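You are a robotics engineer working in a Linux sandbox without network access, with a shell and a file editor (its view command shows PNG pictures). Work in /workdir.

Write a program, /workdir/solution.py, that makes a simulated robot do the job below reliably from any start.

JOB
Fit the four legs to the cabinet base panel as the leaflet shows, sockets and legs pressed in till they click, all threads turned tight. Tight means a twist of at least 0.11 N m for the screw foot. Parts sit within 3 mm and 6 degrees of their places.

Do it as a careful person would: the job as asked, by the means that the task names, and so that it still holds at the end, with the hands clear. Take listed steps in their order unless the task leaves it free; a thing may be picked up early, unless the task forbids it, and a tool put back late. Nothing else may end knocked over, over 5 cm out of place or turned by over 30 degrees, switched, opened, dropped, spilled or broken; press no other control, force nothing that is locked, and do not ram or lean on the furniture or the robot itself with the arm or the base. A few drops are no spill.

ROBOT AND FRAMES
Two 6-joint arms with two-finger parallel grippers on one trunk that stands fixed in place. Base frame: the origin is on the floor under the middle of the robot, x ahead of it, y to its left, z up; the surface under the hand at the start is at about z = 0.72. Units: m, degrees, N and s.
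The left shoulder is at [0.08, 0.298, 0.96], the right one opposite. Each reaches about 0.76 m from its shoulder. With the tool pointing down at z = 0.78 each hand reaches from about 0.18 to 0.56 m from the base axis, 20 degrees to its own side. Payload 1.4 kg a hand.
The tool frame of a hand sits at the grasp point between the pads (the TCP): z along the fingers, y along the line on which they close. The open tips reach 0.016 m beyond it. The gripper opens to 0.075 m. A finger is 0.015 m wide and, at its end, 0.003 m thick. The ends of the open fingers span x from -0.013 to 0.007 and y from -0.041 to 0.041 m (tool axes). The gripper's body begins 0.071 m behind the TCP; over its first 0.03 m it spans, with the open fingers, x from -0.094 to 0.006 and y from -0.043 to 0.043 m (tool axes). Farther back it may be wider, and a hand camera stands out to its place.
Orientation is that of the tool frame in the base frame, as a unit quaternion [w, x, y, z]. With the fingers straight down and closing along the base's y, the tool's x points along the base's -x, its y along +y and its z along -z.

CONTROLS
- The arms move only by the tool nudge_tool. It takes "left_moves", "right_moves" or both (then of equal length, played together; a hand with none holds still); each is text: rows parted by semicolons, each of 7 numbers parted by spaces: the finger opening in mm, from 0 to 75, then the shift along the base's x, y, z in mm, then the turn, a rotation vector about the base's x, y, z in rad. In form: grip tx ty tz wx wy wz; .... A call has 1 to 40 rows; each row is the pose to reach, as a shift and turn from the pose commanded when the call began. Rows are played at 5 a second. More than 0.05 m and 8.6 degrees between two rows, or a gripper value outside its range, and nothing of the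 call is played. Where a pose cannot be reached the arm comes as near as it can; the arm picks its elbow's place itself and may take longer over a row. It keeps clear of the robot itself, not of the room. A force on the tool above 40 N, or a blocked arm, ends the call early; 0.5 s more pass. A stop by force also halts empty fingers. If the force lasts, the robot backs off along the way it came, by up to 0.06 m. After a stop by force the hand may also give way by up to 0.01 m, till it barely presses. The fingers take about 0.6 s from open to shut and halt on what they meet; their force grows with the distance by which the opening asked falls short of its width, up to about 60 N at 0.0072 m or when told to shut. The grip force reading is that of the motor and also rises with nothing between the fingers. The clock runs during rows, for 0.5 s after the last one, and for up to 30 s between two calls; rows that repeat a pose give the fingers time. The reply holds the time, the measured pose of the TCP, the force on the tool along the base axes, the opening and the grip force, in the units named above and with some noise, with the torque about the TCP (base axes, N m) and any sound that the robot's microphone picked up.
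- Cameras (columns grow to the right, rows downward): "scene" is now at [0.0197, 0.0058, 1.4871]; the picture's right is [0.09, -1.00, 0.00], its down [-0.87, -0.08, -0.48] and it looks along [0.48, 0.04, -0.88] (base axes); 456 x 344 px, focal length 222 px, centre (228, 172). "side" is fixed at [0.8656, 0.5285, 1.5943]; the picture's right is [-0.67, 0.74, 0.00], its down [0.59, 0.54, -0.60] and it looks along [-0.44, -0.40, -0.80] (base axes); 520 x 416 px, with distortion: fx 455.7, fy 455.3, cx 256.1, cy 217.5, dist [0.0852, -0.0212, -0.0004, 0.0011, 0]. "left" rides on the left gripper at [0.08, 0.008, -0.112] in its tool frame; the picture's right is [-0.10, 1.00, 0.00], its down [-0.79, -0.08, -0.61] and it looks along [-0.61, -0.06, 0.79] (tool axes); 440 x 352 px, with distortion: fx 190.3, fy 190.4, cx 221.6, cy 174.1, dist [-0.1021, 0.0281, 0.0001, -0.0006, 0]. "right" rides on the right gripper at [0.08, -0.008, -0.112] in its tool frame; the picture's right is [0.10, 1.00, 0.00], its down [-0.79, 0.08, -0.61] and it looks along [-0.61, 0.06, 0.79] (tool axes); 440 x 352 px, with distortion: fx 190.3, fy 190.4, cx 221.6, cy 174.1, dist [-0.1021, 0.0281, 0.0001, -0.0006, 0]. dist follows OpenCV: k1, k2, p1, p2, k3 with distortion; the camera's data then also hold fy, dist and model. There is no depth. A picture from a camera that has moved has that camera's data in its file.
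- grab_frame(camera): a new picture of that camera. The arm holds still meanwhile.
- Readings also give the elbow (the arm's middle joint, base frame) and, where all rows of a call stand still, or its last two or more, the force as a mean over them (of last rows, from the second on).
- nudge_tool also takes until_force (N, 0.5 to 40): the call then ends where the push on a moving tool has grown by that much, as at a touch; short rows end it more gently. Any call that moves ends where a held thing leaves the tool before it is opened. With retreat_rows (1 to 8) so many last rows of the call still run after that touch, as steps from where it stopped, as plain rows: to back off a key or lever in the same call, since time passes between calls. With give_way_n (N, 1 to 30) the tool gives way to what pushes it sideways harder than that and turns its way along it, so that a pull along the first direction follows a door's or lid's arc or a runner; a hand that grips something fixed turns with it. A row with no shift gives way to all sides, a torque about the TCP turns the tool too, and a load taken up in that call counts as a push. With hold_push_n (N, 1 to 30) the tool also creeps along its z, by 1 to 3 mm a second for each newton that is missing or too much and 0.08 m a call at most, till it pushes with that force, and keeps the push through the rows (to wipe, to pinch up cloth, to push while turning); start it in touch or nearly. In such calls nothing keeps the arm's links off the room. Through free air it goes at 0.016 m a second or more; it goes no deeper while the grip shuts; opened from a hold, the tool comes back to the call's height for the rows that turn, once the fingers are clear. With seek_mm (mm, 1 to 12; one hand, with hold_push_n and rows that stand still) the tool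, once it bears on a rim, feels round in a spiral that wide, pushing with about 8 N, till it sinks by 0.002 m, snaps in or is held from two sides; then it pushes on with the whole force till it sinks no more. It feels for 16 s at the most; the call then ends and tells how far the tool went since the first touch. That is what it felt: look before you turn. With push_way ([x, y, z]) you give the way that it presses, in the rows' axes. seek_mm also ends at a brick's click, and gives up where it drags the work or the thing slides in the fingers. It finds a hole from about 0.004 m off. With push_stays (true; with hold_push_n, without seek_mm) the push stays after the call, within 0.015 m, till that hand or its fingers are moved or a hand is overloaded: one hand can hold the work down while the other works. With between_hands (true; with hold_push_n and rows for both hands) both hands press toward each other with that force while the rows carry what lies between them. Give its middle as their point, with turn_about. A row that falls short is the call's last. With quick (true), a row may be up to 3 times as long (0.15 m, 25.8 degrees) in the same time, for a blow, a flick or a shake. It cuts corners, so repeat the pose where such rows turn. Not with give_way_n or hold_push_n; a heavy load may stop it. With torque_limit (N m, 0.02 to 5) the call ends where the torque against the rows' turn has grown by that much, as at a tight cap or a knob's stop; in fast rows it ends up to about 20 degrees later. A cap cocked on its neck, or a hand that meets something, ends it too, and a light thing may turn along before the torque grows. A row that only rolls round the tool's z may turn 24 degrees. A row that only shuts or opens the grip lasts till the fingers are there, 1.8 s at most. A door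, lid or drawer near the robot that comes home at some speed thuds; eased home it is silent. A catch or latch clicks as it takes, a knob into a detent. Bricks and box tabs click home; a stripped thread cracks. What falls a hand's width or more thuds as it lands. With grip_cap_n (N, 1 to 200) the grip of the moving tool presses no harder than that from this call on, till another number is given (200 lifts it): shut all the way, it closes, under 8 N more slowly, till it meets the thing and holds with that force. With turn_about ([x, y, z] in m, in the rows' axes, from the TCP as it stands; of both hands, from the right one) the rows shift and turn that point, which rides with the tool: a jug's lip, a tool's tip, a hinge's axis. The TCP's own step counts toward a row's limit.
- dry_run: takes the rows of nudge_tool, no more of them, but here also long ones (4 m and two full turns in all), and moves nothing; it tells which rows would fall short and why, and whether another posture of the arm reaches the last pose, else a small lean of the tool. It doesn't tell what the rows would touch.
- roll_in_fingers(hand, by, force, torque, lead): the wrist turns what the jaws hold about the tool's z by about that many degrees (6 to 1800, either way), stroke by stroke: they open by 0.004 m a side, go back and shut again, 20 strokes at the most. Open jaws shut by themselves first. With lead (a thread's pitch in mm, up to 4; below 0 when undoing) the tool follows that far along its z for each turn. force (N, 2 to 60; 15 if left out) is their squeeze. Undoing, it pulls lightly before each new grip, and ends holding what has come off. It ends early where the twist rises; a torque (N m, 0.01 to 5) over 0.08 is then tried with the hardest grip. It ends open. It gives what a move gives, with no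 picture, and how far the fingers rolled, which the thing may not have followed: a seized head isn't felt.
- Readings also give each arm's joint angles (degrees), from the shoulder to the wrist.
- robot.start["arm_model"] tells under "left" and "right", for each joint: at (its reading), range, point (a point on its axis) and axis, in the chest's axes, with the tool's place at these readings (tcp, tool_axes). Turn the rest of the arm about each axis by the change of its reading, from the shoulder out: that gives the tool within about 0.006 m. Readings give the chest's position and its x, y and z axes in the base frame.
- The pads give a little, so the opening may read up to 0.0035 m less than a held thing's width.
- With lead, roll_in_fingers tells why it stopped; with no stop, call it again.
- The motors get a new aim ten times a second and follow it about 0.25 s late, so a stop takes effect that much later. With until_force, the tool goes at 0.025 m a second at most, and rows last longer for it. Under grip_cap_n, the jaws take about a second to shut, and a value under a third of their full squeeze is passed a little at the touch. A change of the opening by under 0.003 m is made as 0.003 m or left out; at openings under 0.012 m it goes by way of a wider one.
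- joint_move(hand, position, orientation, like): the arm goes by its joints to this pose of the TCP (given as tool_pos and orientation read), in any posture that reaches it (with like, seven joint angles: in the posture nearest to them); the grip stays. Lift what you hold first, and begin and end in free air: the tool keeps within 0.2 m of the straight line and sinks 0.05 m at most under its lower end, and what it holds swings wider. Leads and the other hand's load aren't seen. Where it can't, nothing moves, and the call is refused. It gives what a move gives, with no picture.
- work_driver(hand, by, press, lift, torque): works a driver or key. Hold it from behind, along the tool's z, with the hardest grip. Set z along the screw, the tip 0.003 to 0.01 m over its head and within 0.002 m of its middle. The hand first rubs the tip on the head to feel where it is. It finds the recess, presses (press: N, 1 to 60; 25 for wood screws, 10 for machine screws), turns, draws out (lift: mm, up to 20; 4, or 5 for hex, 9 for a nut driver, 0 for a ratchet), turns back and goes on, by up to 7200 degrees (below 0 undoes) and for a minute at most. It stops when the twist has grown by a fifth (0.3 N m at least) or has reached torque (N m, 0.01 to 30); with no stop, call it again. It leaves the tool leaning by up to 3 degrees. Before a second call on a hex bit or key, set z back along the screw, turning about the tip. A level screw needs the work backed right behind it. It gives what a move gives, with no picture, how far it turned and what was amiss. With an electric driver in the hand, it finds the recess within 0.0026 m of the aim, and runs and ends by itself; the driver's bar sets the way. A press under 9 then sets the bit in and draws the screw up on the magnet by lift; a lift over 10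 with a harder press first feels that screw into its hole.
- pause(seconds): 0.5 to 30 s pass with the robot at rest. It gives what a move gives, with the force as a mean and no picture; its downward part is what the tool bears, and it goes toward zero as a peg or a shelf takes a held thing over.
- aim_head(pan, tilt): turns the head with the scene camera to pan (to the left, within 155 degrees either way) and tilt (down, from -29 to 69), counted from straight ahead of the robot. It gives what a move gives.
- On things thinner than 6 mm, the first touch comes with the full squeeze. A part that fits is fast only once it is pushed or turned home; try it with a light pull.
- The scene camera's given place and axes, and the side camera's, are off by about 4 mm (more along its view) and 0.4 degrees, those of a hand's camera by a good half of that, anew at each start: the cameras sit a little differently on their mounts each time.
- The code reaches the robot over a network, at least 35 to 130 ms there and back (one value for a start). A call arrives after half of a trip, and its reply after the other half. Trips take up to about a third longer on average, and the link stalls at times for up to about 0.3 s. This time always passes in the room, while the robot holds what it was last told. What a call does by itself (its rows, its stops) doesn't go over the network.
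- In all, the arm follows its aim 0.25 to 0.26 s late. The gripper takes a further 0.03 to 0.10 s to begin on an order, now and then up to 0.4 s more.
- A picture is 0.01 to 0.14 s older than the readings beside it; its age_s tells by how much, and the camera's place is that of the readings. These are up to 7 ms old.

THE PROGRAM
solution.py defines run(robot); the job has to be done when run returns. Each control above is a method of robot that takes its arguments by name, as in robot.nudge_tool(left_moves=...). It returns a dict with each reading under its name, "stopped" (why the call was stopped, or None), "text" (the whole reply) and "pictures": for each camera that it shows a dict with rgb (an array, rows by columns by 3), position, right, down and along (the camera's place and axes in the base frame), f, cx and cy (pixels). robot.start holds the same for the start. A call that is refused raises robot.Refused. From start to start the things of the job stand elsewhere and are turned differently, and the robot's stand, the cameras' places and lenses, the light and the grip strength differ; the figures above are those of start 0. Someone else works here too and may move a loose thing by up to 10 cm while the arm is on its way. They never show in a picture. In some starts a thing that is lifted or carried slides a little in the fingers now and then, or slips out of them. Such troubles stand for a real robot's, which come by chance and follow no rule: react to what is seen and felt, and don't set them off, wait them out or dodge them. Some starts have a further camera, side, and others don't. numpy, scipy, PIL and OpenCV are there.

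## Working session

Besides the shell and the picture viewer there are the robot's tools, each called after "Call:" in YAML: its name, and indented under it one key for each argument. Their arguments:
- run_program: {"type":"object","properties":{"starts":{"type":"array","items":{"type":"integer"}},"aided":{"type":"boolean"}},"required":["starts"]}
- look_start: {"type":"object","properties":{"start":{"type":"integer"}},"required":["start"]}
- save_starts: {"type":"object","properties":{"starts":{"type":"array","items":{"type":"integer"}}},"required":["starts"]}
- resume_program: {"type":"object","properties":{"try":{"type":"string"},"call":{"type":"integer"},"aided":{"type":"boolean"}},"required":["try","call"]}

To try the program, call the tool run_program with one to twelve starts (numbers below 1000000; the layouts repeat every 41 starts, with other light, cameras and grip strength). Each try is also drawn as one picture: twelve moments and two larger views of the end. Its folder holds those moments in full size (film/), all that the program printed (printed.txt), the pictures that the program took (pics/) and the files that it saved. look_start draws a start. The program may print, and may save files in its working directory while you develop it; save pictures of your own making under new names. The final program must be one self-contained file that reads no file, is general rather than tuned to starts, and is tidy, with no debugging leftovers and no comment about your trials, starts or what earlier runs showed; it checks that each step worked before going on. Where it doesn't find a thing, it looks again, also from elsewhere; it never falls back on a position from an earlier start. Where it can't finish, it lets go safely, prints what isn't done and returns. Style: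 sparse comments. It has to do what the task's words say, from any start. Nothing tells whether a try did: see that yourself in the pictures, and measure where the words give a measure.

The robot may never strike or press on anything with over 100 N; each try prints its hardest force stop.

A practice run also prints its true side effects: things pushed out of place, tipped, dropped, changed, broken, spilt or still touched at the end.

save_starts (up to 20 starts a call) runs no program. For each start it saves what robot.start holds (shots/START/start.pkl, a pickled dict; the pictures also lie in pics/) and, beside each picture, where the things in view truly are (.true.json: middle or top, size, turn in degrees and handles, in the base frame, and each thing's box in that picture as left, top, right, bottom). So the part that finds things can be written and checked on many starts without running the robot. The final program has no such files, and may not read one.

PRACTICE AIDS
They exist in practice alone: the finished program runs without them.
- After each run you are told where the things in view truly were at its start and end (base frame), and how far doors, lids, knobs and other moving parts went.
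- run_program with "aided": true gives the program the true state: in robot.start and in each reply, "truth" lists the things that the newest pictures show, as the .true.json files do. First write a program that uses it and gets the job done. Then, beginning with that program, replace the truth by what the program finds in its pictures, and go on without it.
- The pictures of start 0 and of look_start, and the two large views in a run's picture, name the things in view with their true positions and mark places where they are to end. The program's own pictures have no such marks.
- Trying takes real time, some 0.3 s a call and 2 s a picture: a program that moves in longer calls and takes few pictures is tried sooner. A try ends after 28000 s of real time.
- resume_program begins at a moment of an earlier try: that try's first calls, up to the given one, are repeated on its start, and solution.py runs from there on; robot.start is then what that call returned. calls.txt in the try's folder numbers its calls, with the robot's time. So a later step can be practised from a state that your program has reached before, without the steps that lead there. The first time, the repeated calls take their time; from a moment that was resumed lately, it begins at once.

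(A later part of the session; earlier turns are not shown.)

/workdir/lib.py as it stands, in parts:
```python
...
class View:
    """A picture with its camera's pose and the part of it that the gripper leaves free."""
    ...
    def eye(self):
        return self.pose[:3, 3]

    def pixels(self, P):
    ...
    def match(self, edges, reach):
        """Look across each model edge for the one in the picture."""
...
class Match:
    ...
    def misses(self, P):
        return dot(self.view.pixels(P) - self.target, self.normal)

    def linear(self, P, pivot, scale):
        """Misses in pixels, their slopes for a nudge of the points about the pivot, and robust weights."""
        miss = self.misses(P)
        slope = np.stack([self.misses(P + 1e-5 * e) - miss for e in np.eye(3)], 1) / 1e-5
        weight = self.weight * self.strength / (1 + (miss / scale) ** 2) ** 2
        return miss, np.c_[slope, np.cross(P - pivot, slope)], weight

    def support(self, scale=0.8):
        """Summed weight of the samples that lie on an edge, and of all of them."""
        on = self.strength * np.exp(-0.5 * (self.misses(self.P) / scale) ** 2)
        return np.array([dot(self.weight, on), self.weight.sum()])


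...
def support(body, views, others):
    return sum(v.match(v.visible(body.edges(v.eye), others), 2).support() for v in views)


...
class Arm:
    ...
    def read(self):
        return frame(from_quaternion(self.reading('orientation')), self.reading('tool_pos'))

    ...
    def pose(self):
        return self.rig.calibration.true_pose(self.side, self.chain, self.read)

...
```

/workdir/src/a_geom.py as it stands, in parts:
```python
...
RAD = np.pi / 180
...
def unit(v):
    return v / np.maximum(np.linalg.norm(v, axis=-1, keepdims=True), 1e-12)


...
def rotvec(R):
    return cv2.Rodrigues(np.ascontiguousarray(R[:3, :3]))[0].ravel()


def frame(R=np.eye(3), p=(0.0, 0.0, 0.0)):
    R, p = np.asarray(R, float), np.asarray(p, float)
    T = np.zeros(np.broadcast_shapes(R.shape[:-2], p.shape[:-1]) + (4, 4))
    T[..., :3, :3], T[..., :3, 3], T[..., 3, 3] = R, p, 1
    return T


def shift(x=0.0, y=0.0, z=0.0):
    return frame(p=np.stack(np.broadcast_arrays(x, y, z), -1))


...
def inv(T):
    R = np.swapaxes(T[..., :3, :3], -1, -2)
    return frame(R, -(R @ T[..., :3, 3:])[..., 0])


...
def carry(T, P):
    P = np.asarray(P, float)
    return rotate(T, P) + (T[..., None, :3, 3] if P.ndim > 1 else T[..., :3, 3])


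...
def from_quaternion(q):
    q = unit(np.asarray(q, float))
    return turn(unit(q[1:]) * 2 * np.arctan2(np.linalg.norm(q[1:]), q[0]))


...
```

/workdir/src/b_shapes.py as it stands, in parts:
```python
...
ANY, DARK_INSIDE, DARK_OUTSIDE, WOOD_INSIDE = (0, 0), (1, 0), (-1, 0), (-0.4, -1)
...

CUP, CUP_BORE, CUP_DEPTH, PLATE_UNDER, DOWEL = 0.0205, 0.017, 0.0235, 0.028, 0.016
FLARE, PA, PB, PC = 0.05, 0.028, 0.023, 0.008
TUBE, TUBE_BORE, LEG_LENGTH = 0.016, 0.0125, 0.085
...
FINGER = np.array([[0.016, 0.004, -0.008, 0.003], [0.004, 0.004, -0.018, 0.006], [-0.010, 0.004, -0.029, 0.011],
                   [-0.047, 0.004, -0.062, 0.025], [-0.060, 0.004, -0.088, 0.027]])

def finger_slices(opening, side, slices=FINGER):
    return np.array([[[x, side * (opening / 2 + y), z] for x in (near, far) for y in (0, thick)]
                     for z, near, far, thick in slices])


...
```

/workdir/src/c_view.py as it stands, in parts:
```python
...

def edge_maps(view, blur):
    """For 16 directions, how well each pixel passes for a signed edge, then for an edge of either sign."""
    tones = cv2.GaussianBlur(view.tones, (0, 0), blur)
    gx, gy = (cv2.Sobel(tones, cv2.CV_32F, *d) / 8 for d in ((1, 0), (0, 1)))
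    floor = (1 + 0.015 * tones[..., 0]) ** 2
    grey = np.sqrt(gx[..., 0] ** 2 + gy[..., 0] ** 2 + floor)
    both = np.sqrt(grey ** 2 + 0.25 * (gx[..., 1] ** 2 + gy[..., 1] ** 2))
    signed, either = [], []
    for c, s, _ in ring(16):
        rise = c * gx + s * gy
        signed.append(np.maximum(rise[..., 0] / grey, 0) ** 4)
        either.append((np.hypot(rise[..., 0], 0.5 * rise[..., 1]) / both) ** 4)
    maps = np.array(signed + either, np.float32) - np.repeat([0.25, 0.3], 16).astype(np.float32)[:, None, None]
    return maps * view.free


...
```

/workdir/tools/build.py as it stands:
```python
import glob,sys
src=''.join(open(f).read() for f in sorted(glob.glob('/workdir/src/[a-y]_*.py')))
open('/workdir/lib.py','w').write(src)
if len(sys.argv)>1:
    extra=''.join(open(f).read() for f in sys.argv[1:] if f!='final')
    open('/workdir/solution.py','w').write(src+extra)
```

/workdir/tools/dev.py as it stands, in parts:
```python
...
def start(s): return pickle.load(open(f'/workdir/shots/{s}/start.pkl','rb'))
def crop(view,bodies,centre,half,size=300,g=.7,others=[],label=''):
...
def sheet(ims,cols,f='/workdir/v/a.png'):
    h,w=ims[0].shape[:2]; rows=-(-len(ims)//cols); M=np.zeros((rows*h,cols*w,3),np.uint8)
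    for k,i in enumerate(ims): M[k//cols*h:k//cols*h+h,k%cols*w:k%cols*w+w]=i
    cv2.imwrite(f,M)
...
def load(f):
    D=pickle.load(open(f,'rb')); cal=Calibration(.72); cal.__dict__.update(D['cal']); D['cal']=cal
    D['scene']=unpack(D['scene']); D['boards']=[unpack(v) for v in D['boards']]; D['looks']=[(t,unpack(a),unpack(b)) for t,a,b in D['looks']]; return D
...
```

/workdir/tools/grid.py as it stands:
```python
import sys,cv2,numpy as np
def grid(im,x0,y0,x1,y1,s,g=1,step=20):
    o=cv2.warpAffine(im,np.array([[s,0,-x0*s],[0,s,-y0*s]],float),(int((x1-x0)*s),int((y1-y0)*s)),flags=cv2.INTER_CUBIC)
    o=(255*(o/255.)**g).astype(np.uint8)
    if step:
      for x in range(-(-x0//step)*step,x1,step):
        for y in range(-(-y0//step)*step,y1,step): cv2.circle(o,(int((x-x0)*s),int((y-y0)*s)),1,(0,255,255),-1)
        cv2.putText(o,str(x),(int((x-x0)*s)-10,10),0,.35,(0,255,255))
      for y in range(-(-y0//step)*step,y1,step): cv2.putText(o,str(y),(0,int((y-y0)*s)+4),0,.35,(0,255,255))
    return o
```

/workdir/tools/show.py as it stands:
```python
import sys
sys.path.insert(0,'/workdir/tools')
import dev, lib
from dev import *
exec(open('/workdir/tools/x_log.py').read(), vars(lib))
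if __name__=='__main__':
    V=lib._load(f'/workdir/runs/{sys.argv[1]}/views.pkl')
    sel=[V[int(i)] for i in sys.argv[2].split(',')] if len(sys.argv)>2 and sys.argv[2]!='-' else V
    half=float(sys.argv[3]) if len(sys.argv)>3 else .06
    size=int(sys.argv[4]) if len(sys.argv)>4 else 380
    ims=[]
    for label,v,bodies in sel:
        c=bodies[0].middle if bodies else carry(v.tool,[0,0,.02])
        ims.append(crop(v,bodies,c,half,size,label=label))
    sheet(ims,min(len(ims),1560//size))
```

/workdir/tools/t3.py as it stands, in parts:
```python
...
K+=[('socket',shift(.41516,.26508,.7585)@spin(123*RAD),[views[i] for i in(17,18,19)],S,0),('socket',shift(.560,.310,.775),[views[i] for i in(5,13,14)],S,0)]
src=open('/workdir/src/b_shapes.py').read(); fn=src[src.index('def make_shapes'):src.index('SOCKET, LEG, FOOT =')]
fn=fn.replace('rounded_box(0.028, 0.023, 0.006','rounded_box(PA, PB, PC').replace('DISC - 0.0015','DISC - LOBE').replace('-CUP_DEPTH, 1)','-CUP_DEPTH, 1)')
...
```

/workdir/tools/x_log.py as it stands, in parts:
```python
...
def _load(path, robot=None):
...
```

View /workdir/v/a.png

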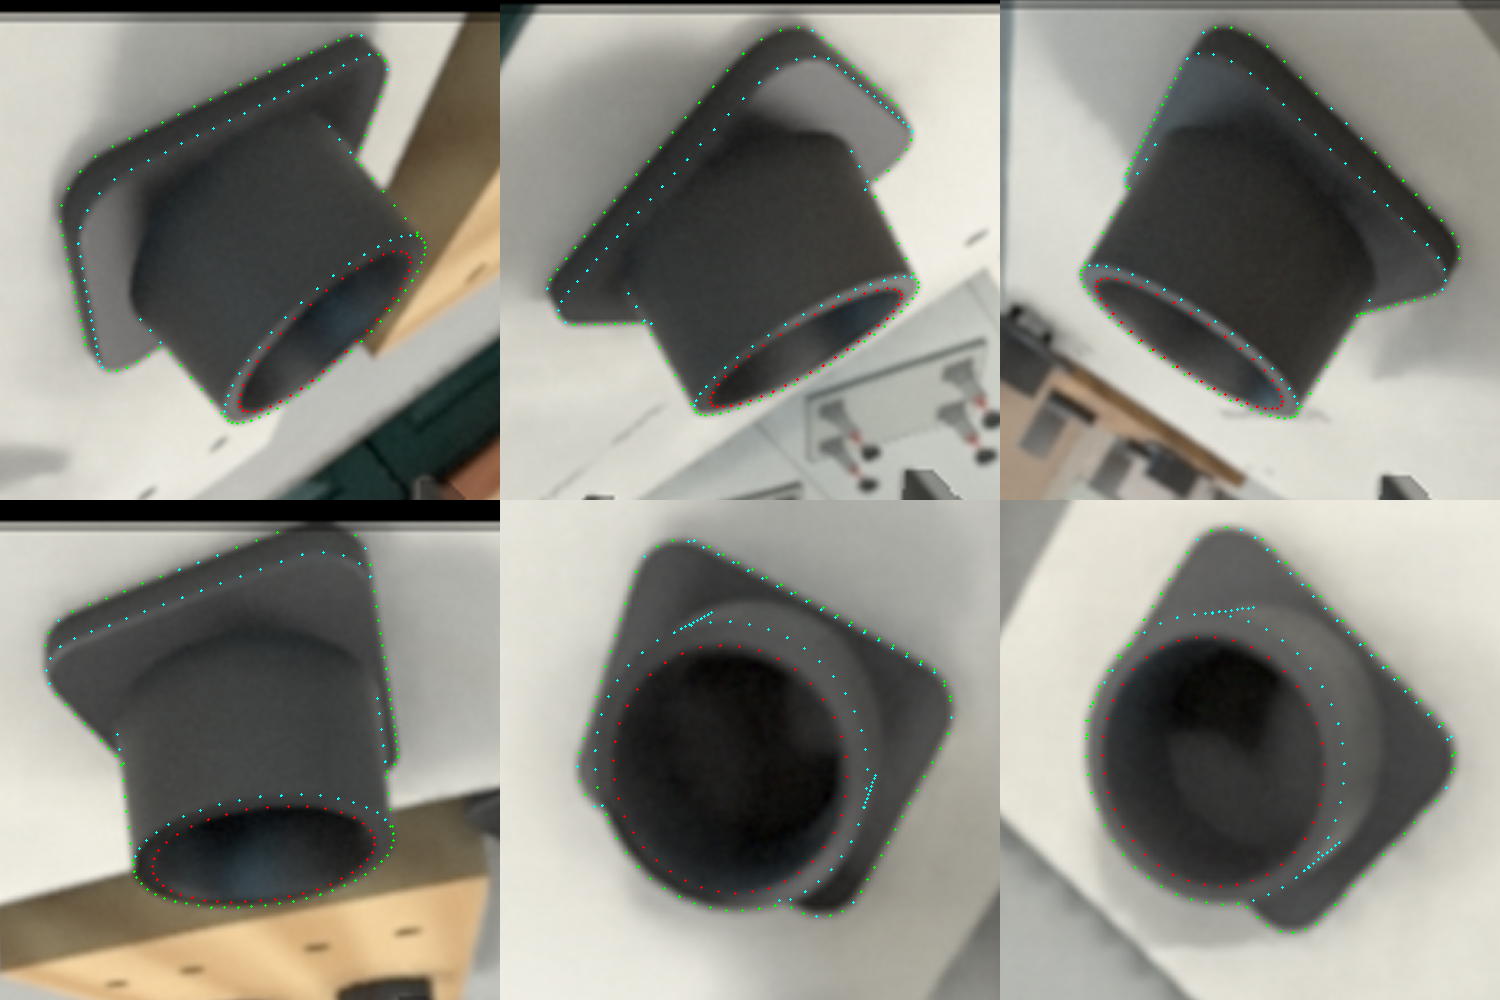

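```bash
cd /workdir/tools; cat > t6.py <<'E'
from show import *
for run in ('007_start0','008_start0'):
    log=pickle.load(open(f'/workdir/runs/{run}/log.pkl','rb'))
    for i,(n,k,r) in enumerate(log):
        if n=='nudge_tool' and (i>14 if run<'008' else i<11): print(i,r['time_s'],np.array(r['left_tool_pos'])*1000,r['left_contact_force'],r['left_gripper_width'],r['left_grasp_force'],r.get('heard'))
V=lib._load('/workdir/runs/008_start0/views.pkl')
W=lib._load('/workdir/runs/007_start0/views.pkl')
panel=V[4][2][0].pose@shift(z=-.028)
for l,v,b in W[2:]+V[:4]:
    print(l,'tip above panel',(carry(inv(panel)@v.tool,[0.004,0,0.016])*1000).round(1), v.support)
ims=[]
for l,v,b in W[3:6]+V[3:4]:
    im=crop(v,[],carry(v.tool,[-.005,0,.0]),.045,700,g=.5,label=l)
    c=carry(v.tool,[-.005,0,0]); u0,v0=v.pixels(c); half=.045*v.focal[0]/np.linalg.norm(c-v.eye); s=700/(2*half)
    w={'at':.0565,'lifted':.0444,'hover':.0444,'open':.0592}[l]
    for side in(-1,1):
        for q in v.pixels(carry(v.tool,finger_slices(w,side).reshape(-1,3))):
            cv2.circle(im,tuple(np.round((q-[u0-half,v0-half])*s).astype(int).tolist()),2,(0,255,0),-1)
    ims.append(im)
sheet(ims,2)
E
python3 t6.py
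```

```text
15 29.6 [553.  304.1 765.2] [-0.6, 0.3, 0.8] 0.057 0.1 None
16 30.4 [551.3 303.8 763.8] [2.6, -0.1, -0.7] 0.057 0.1 None
17 31.1 [552.4 304.  765.4] [1.2, 0.5, -1.6] 0.057 0.0 None
19 32.7 [552.9 304.6 766.6] [3.0, 0.0, -1.0] 0.0444 59.9 None
20 34.1 [552.6 305.  805.3] [-7.1, -0.1, -1.4] 0.0444 60.0 None
22 38.1 [475.7 191.5 796.7] [0.5, 1.5, 0.4] 0.0444 59.7 None
24 39.4 [476.5 190.4 774.2] [-0.2, -0.6, 2.6] 0.0444 60.3 None
26 40.3 [476.8 192.3 771.2] [1.8, -1.0, -0.7] 0.0444 59.7 None
27 41.0 [478.  191.4 772.4] [-1.8, 0.1, -0.6] 0.0444 59.5 None
28 41.8 [476.6 192.3 771.5] [2.8, -0.9, -0.1] 0.0444 59.8 None
29 42.5 [476.4 191.8 771.4] [0.6, 0.1, -0.9] 0.0444 59.9 None
30 60.1 [477.1 191.1 765.5] [-4.6, 1.3, 11.3] 0.0444 59.9 None
1 61.3 [477.1 188.7 766.2] [-4.7, 2.0, 6.6] 0.0444 59.6 None
3 72.4 [474.8 186.4 755.4] [7.7, -1.8, 3.9] 0.0448 59.2 snap
5 74.5 [474.1 186.3 752.9] [-0.9, 1.5, 23.7] 0.0448 60.1 None
7 75.5 [470.8 187.7 751.7] [-4.7, 1.5, 23.5] 0.0592 0.1 None
9 77.2 [474.  186.6 788.4] [0.1, 0.2, -1.7] 0.0598 0.1 None
10 78.1 [474.8 185.7 789.4] [1.4, 0.0, -0.7] 0.0745 0.0 None
pre tip above panel [-125.8   69.2   54.2] {0: array([ 97.85, 102.  ]), 1: array([54.44, 63.  ])}
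at tip above panel [-125.2   71.9   15. ] {0: array([78.8, 82. ]), 1: array([37.4, 54. ])}
lifted tip above panel [-127.4   73.1   55.6] {0: array([104.3, 108. ]), 1: array([35.83, 66.  ])}
hover tip above panel [-10.1   2.4  47. ] {0: array([131.77, 135.  ]), 1: array([ 2.28, 25.  ])}
near tip above panel [-8.7  2.8 24.3] {0: array([ 59.87, 105.  ]), 1: array([23.7, 27. ])}
pressed tip above panel [-10.1   3.7  16.5] {0: array([70.58, 96.  ]), 1: array([13.35, 28.  ])}
moved tip above panel [-7.9  3.3 16.8] {0: array([91.43, 96.  ]), 1: array([ 0.51, 27.  ])}
pressed tip above panel [-5.5  1.7  6. ] {0: array([87.35, 94.  ]), 1: array([ 1.19, 27.  ])}
pressed tip above panel [-6.   0.6  3.3] {0: array([14.05, 93.  ]), 1: array([22.92, 26.  ])}
open tip above panel [-7.  -2.7  2.3] {0: array([12.69, 90.  ]), 1: array([ 1.97, 25.  ])}
```

View /workdir/v/a.png

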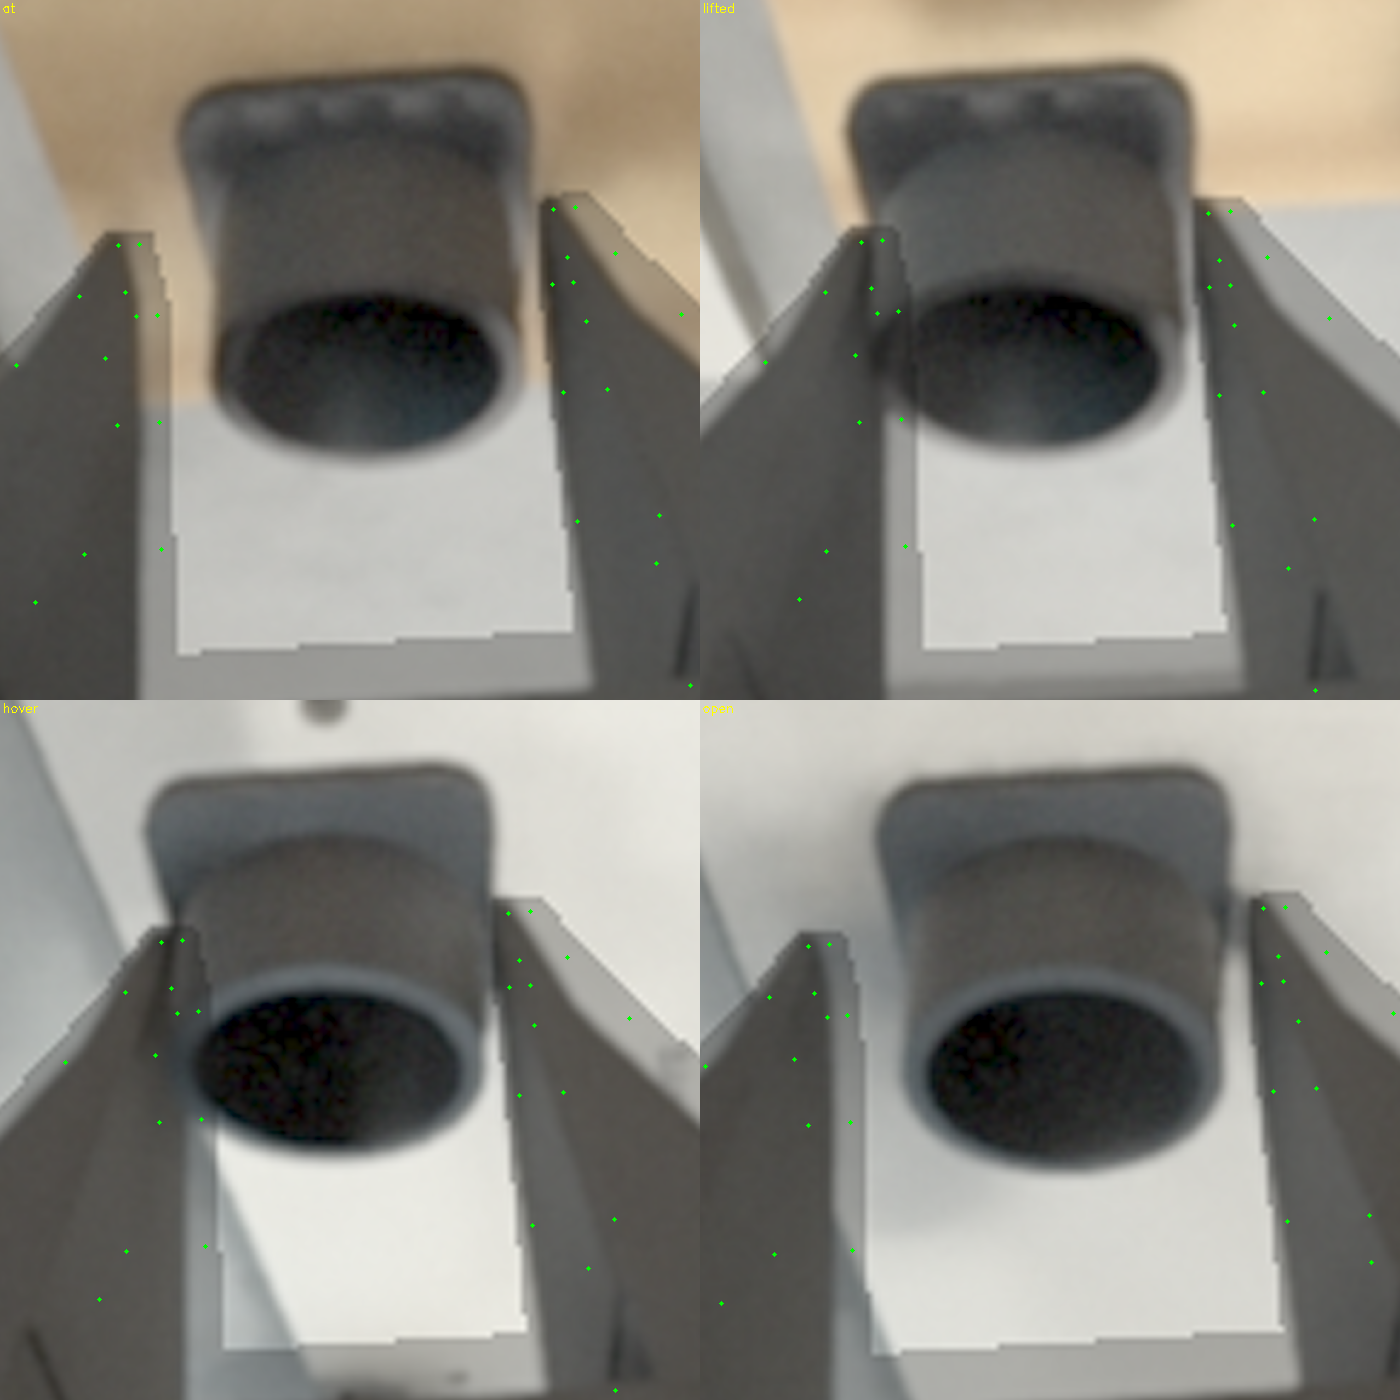

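```bash
cd /workdir/tools; cat > t7.py <<'E'
from dev import *
Z=np.linspace(0.0145,-0.040,24)
def model(w,tin,tout):
    E=[]
    far=np.interp(-Z,-FINGER[:,0],FINGER[:,2]); thick=np.interp(-Z,-FINGER[:,0],FINGER[:,3])
    for s in(-1,1):
        for P,o in((np.c_[far,s*(w/2+tin),Z],-s),(np.c_[0*Z+.004,s*(w/2+thick+tout),Z],s)):
            E.append((P,unit(np.gradient(P,axis=0)),np.tile([0,o,0],(len(Z),1)),np.tile(DARK_INSIDE,(len(Z),1)),np.ones(len(Z))))
    return [np.concatenate(c) for c in zip(*E)]
data=[]
for s in range(40):
    st=start(s)
    for side in('left','right'):
        v=View(st['pictures'][side]); T=frame(from_quaternion(st[side+'_orientation']),st[side+'_tool_pos'])
        v.pose=inv(T)@v.pose
        data.append([s,side,v,st[side+'_gripper_width'],np.zeros(3)])
tin=np.zeros(len(Z)); tout=np.zeros(len(Z))
for it in range(4):
    res=[];ws=[];S=[]
    for d in data:
        s,side,v,w,x=d
        E=model(w,tin,tout)
        for reach in ((9,6,4,3,2) if it<2 else (3,2)):
            m=v.match([E[0]+x]+E[1:],reach)
            for sc in(reach/1.5,reach/3):
                miss,J,wt=m.linear(E[0]+x,np.zeros(3),sc); J=J[:,:3]
                x=x-np.linalg.solve(J.T@(J*wt[:,None])+np.eye(3)/.003**2,J.T@(wt*miss)+x/.003**2)
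        d[4]=x; miss,J,wt=m.linear(E[0]+x,np.zeros(3),1.5)
        res.append(-miss/J[:,1]); ws.append(wt); S.append(m.support()[0]/96)
    res=np.array(res).reshape(-1,4,len(Z)); ws=np.array(ws).reshape(res.shape)
    mean=(res*ws).sum(0)/ws.sum(0)*np.array([-1,-1,1,1])[:,None]
    sm=lambda a: np.polyval(np.polyfit(Z,a,3),Z)
    X=np.array([d[4] for d in data]).reshape(40,2,3)*1000
    print(it,'support',np.percentile(S,[5,50,95]),'mean',X.mean(0),'sd',X.std(0))
    if it==3: print((mean*1000).round(1))
    tin+=sm((mean[0]+mean[2])/2); tout+=sm((mean[1]+mean[3])/2)
print('tin',tin*1000); print('thick',(tout+np.interp(-Z,-FINGER[:,0],FINGER[:,3]))*1000); print(Z*1000)
G=np.array([d[2].pose[:3,3] for d in data]).reshape(40,2,3)*1000
print('given',G.mean(0),G.std(0)); print('given - x',(G-X).mean(0),(G-X).std(0))
R=np.array([rotvec(data[k%2][2].pose[:3,:3].T@d[2].pose[:3,:3]) for k,d in enumerate(data)]).reshape(40,2,3)/RAD; print('rot sd',R.std(0))
print(X[[0,2,13,16]])
ims=[]
for s,side,v,w,x in data[:8]:
    im=cv2.resize(v.rgb[130:250,120:320,::-1],None,fx=3.8,fy=3.8,interpolation=cv2.INTER_CUBIC).clip(0,255).astype(np.uint8)
    for q in v.pixels(model(w,tin,tout)[0]+x): cv2.circle(im,tuple(np.round((q-[120,130]+.5)*3.8-.5).astype(int).tolist()),1,(0,255,0),-1)
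    ims.append(im)
sheet(ims[:4],2)
E
python3 t7.py
```

```text
0 support [0.54 0.63 0.69] mean [[ 0.97 -0.72 -5.38]
 [ 1.31 -0.6  -4.09]] sd [[2.01 1.68 2.32]
 [2.2  1.67 1.99]]
1 support [0.69 0.8  0.86] mean [[ 0.99 -0.68 -5.48]
 [ 1.31 -0.63 -4.11]] sd [[2.   1.7  2.4 ]
 [2.24 1.67 2.04]]
2 support [0.71 0.82 0.88] mean [[ 0.94 -0.68 -5.33]
 [ 1.26 -0.64 -3.93]] sd [[2.   1.7  2.41]
 [2.24 1.67 2.05]]
3 support [0.71 0.82 0.88] mean [[ 0.89 -0.68 -5.15]
 [ 1.21 -0.64 -3.74]] sd [[2.   1.7  2.4 ]
 [2.24 1.67 2.05]]
[[ 0.1  0.1  0.1  0.1  0.1  0.1  0.1  0.1  0.1  0.1  0.   0.  -0.   0.   0.   0.   0.1  0.1 -0.   0.   0.1  0.2  0.2  0.1]
 [-0.3 -0.1  0.1  0.3  0.4  0.4  0.1 -0.2 -0.4 -0.3 -0.2 -0.1 -0.   0.   0.1  0.1  0.1  0.  -0.  -0.  -0.1 -0.1 -0.1 -0.1]
 [-0.   0.   0.   0.  -0.   0.   0.   0.   0.   0.  -0.   0.   0.   0.   0.   0.   0.1  0.1  0.   0.   0.1  0.2  0.2  0.2]
 [-0.3 -0.1  0.1  0.3  0.4  0.3  0.1 -0.2 -0.4 -0.3 -0.2 -0.1  0.   0.1  0.1  0.1  0.1  0.1  0.1  0.1  0.   0.   0.  -0. ]]
tin [-0.14 -0.2  -0.24 -0.25 -0.24 -0.2  -0.14 -0.07  0.02  0.12  0.23  0.35  0.48  0.61  0.74  0.87  1.    1.12  1.23  1.34  1.43  1.5   1.56  1.6 ]
thick [ 5.15  5.3   5.5   5.75  6.06  6.55  7.2   7.89  8.62  9.39 10.19 11.05 11.95 12.88 13.83 14.8  15.79 16.79 17.8  18.81 19.83 20.85 21.87 22.89]
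[ 14.5   12.13   9.76   7.39   5.02   2.65   0.28  -2.09  -4.46  -6.83  -9.2  -11.57 -13.93 -16.3  -18.67 -21.04 -23.41 -25.78 -28.15 -30.52 -32.89 -35.26 -37.63 -40.  ]
given [[  79.44    7.67 -112.24]
 [  79.53   -7.84 -111.2 ]] [[0.78 0.81 0.18]
 [0.79 0.83 0.18]]
given - x [[  78.55    8.35 -107.09]
 [  78.32   -7.2  -107.45]] [[1.87 1.3  2.34]
 [2.07 1.54 2.02]]
rot sd [[0.06 0.06 0.06]
 [0.08 0.06 0.06]]
[[[-0.23 -1.92 -2.61]
  [ 0.44 -1.74 -3.97]]

 [[ 2.04  0.18 -6.5 ]
  [ 0.62  0.35 -1.25]]

 [[-1.01 -3.34 -1.43]
  [-2.82 -1.63 -1.62]]

 [[-0.26 -1.36 -6.1 ]
  [ 4.93 -1.98 -4.3 ]]]
```

View /workdir/v/a.png

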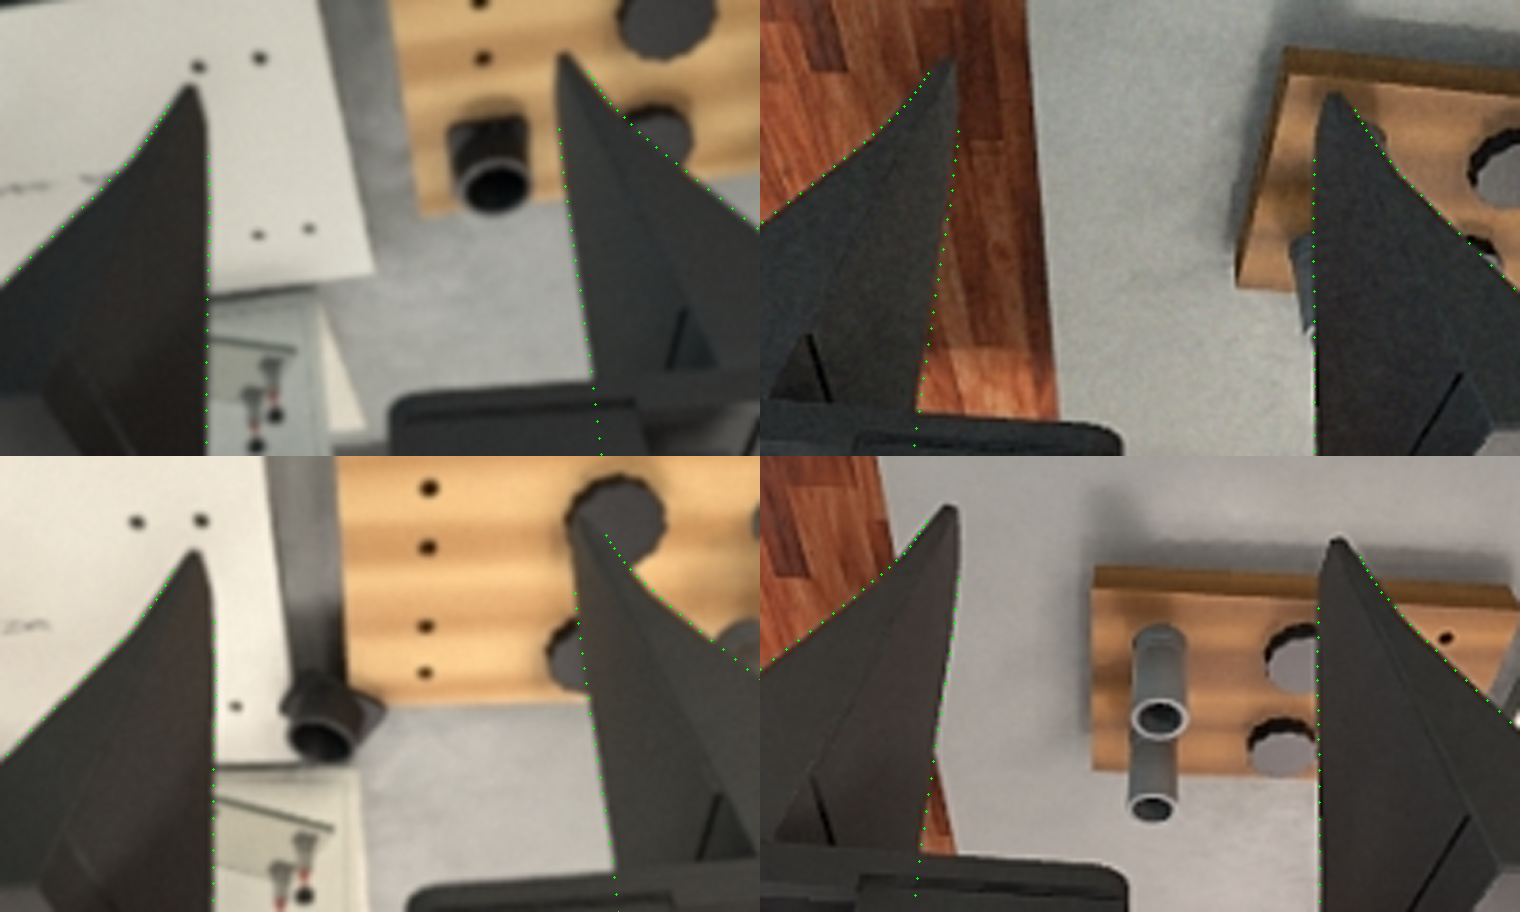

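```bash
cd /workdir/tools; cat > t8.py <<'E'
from dev import *
LINES=np.array([[[0.005,0.003,0.014],[0.005,0.0065,-0.002]],[[0.005,0.0065,-0.002],[0.005,0.020,-0.040]],[[-0.008,0,0.014],[-0.050,0.001,-0.035]]])
N=(8,16,20)
def model(w,L):
    E=[]
    for s in(-1,1):
        for (a,b),n,o in zip(L,N,(1,1,-1)):
            P=(np.linspace(a,b,n)+[0,w/2,0])*[1,s,1]
            E.append((P,unit(np.gradient(P,axis=0)),np.tile([0,o*s,0],(n,1)),np.tile(DARK_INSIDE,(n,1)),np.ones(n)))
    return [np.concatenate(c) for c in zip(*E)]
data=[]
for s in range(40):
    st=start(s)
    for side in('left','right'):
        v=View(st['pictures'][side]); T=frame(from_quaternion(st[side+'_orientation']),st[side+'_tool_pos'])
        v.pose=inv(T)@v.pose
        data.append([s,side,v,st[side+'_gripper_width'],np.zeros(3)])
for it in range(8):
    S=[];H=np.zeros((6,6));g=np.zeros(6);Ms=[]
    for d in data:
        s,side,v,w,x=d
        E=model(w,LINES)
        for reach in ((9,6,4,3,2) if it<3 else (3,2)):
            m=v.match([E[0]+x]+E[1:],reach)
            for sc in(reach/1.5,reach/3):
                miss,J,wt=m.linear(E[0]+x,np.zeros(3),sc); J=J[:,:3]
                x=x-np.linalg.solve(J.T@(J*wt[:,None])+np.eye(3)/.004**2,J.T@(wt*miss)+x/.004**2)
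        d[4]=x; Ms.append(m); S.append(m.support()[0]/88)
    X=np.array([d[4] for d in data]); mean=X.mean(0)*[1,0,1]
    for d,m in zip(data,Ms):
        s,side,v,w,x=d; P=model(w,LINES)[0]
        wt=m.linear(P+x,np.zeros(3),1)[2]; d[4]=x=x-mean; miss=m.misses(P+x); J=[]
        for k in range(6):
            L=LINES.copy(); L[k//2,k%2,1]+=1e-6; J.append((m.misses(model(w,L)[0]+x)-miss)/1e-6)
        J=np.array(J).T; H+=J.T@(J*wt[:,None]); g+=J.T@(wt*miss)
    LINES[:,:,1]-=np.linalg.solve(H,g).reshape(3,2)
    X=X.reshape(40,2,3)*1000
    print(it,'support',np.percentile(S,[5,50,95]),'mean',X.mean(0).ravel(),'sd',X.std(0).ravel(),LINES[:,:,1].ravel()*1000)
print(X[[0,2,13,16]])
E
python3 t8.py
```

```text
0 support [0.63 0.76 0.8 ] mean [ 0.92 -0.66 -3.03  1.23 -0.69 -1.56] sd [2.01 1.68 2.45 2.22 1.66 2.08] [ 4.05  6.92  6.18 20.69  0.23  2.04]
1 support [0.71 0.84 0.9 ] mean [-0.18 -0.77 -0.81  0.14 -0.59  0.58] sd [2.03 1.7  2.5  2.27 1.69 2.16] [ 4.11  6.95  5.83 20.75  0.16  2.11]
2 support [0.71 0.85 0.91] mean [-0.18 -0.77 -0.7   0.14 -0.58  0.68] sd [2.02 1.7  2.5  2.27 1.69 2.16] [ 4.11  6.96  5.65 20.81  0.14  2.12]
3 support [0.71 0.85 0.91] mean [-0.17 -0.77 -0.69  0.15 -0.57  0.69] sd [2.02 1.71 2.5  2.27 1.69 2.15] [ 4.11  6.96  5.58 20.84  0.13  2.13]
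4 support [0.71 0.85 0.91] mean [-0.17 -0.77 -0.68  0.15 -0.57  0.69] sd [2.02 1.71 2.5  2.27 1.69 2.15] [ 4.11  6.96  5.55 20.85  0.13  2.13]
5 support [0.71 0.85 0.91] mean [-0.17 -0.77 -0.68  0.15 -0.57  0.69] sd [2.02 1.71 2.5  2.27 1.69 2.15] [ 4.11  6.96  5.53 20.86  0.13  2.13]
6 support [0.71 0.85 0.91] mean [-0.16 -0.77 -0.68  0.15 -0.57  0.69] sd [2.02 1.71 2.5  2.27 1.69 2.15] [ 4.11  6.96  5.53 20.86  0.13  2.13]
7 support [0.71 0.85 0.91] mean [-0.17 -0.77 -0.68  0.15 -0.57  0.7 ] sd [2.02 1.71 2.5  2.27 1.69 2.15] [ 4.11  6.96  5.53 20.86  0.13  2.13]
[[[-1.47 -2.07  2.39]
  [-0.35 -1.82 -0.42]]

 [[ 0.98  0.08 -1.93]
  [-0.65  0.48  3.54]]

 [[-2.1  -3.45  3.09]
  [-4.11 -1.52  3.31]]

 [[-1.32 -1.47 -1.62]
  [ 4.   -1.92 -0.12]]]
```

```bash
cd /workdir; python3 - <<'E'
s=open('src/b_shapes.py').read()
s=s.replace('''def finger_slices(''','''def finger_edges(opening):
    """The outer and inner outline of both fingers as the hand's camera sees them, in the tool frame."""
    lines = (([5, 4.1, 14], [5, 7.0, -2], 8, 1), ([5, 5.5, -2], [5, 20.9, -40], 16, 1), ([-8, 0.1, 14], [-50, 2.1, -35], 20, -1))
    edges = []
    for side in (-1, 1):
        for first, last, n, outward in lines:
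            P = (np.linspace(first, last, n) / 1000 + [0, opening / 2, 0]) * [1, side, 1]
            edges.append((P, unit(np.gradient(P, axis=0)), np.tile([0, outward * side, 0], (n, 1)),
                          np.tile(DARK_INSIDE, (n, 1)), np.ones(n)))
    return [np.concatenate(column) for column in zip(*edges)]


def finger_slices(''')
s=s.replace("CUP, CUP_BORE, CUP_DEPTH, PLATE_UNDER, DOWEL = 0.0205, 0.017, 0.0235, 0.028, 0.016\nFLARE, PA, PB, PC = 0.05, 0.028, 0.023, 0.008","CUP, CUP_BORE, CUP_DEPTH, PLATE_UNDER, DOWEL = 0.0203, 0.0174, 0.0236, 0.0276, 0.016\nFLARE, PA, PB, PC = 0.03, 0.0278, 0.0228, 0.0082")
open('src/b_shapes.py','w').write(s)
s=open('src/c_view.py').read()
s=s.replace('''def edge_maps(''','''def finger_offset(views):
    """How far the fingers truly are from their nominal place, in views posed in the tool frame."""
    offset = np.zeros(3)
    for reach in (10, 7, 4, 3, 2):
        edges = [finger_edges(v.opening) for v in views]
        matches = [v.match([P + offset] + rest, reach) for v, (P, *rest) in zip(views, edges)]
        for scale in (reach / 1.5, reach / 3):
            H, g = np.eye(3) / 0.004 ** 2, offset / 0.004 ** 2
            for m, (P, *_) in zip(matches, edges):
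                miss, J, w = m.linear(P + offset, offset, scale)
                H, g = H + J[:, :3].T @ (J[:, :3] * w[:, None]), g + J[:, :3].T @ (w * miss)
            offset = offset - np.linalg.solve(H, g)
    return offset


def edge_maps(''')
open('src/c_view.py','w').write(s)
E
python3 tools/build.py; cd tools; cat > t9.py <<'E'
from dev import *
for run in('004_start0','005_start13','007_start0','008_start0'):
    log=pickle.load(open(f'/workdir/runs/{run}/log.pkl','rb'))
    out={'left':[],'right':[]}
    for e in log:
        r=e[-1]
        if not isinstance(r,dict): continue
        if 'left_tool_pos' in r: last=r
        for side in('left','right'):
            if side in r.get('pictures',{}) and last[side+'_gripper_width']>.05:
                v=View(r['pictures'][side]); T=frame(from_quaternion(last[side+'_orientation']),last[side+'_tool_pos'])
                if not out[side]: M={**globals().get('M',{}),side:inv(T)@v.pose}
                v.pose=M[side]; v.opening=last[side+'_gripper_width']
                out[side].append(np.r_[finger_offset([v])*1000,v.opening*1000])
    for side in out:
        if out[side]: o=np.array(out[side]); print(run,side,len(o),o[0],o.mean(0),o.std(0),np.abs(o-np.median(o,0)).max(0))
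    if run>'006': print(np.array(out['left']))
E
python3 t9.py
```

```text
004_start0 left 21 [-1.41 -2.06  2.15 74.9 ] [-1.44 -2.1   2.25 74.9 ] [0.04 0.04 0.14 0.  ] [0.09 0.09 0.27 0.  ]
004_start0 right 1 [-0.33 -1.82 -0.5  74.9 ] [-0.33 -1.82 -0.5  74.9 ] [0. 0. 0. 0.] [0. 0. 0. 0.]
005_start13 left 6 [-2.08 -3.44  2.98 75.1 ] [-2.14 -3.47  3.13 75.1 ] [0.06 0.02 0.14 0.  ] [0.09 0.04 0.24 0.  ]
005_start13 right 3 [-4.06 -1.51  3.12 75.1 ] [-3.95 -1.48  2.89 75.1 ] [0.08 0.02 0.18 0.  ] [0.14 0.04 0.28 0.  ]
007_start0 left 6 [-1.41 -2.06  2.16 74.9 ] [-1.52 -2.09  2.35 68.93] [0.08 0.03 0.15 8.44] [ 0.11  0.05  0.22 17.9 ]
007_start0 right 1 [-0.34 -1.81 -0.48 74.9 ] [-0.34 -1.81 -0.48 74.9 ] [0. 0. 0. 0.] [0. 0. 0. 0.]
[[-1.41 -2.06  2.16 74.9 ]
 [-1.52 -2.14  2.54 74.9 ]
 [-1.52 -2.07  2.34 74.9 ]
 [-1.47 -2.09  2.55 74.9 ]
 [-1.63 -2.1   2.31 57.  ]
 [-1.6  -2.07  2.2  57.  ]]
008_start0 left 7 [-1.1  -1.77  1.43 59.2 ] [-0.99 -1.79  1.71 72.31] [0.1  0.04 0.36 5.35] [ 0.18  0.1   0.92 15.3 ]
[[-1.1  -1.77  1.43 59.2 ]
 [-0.95 -1.77  1.54 74.5 ]
 [-1.05 -1.75  1.89 74.5 ]
 [-0.96 -1.78  1.56 74.5 ]
 [-1.14 -1.87  2.48 74.5 ]
 [-0.81 -1.77  1.3  74.5 ]
 [-0.94 -1.79  1.8  74.5 ]]
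```

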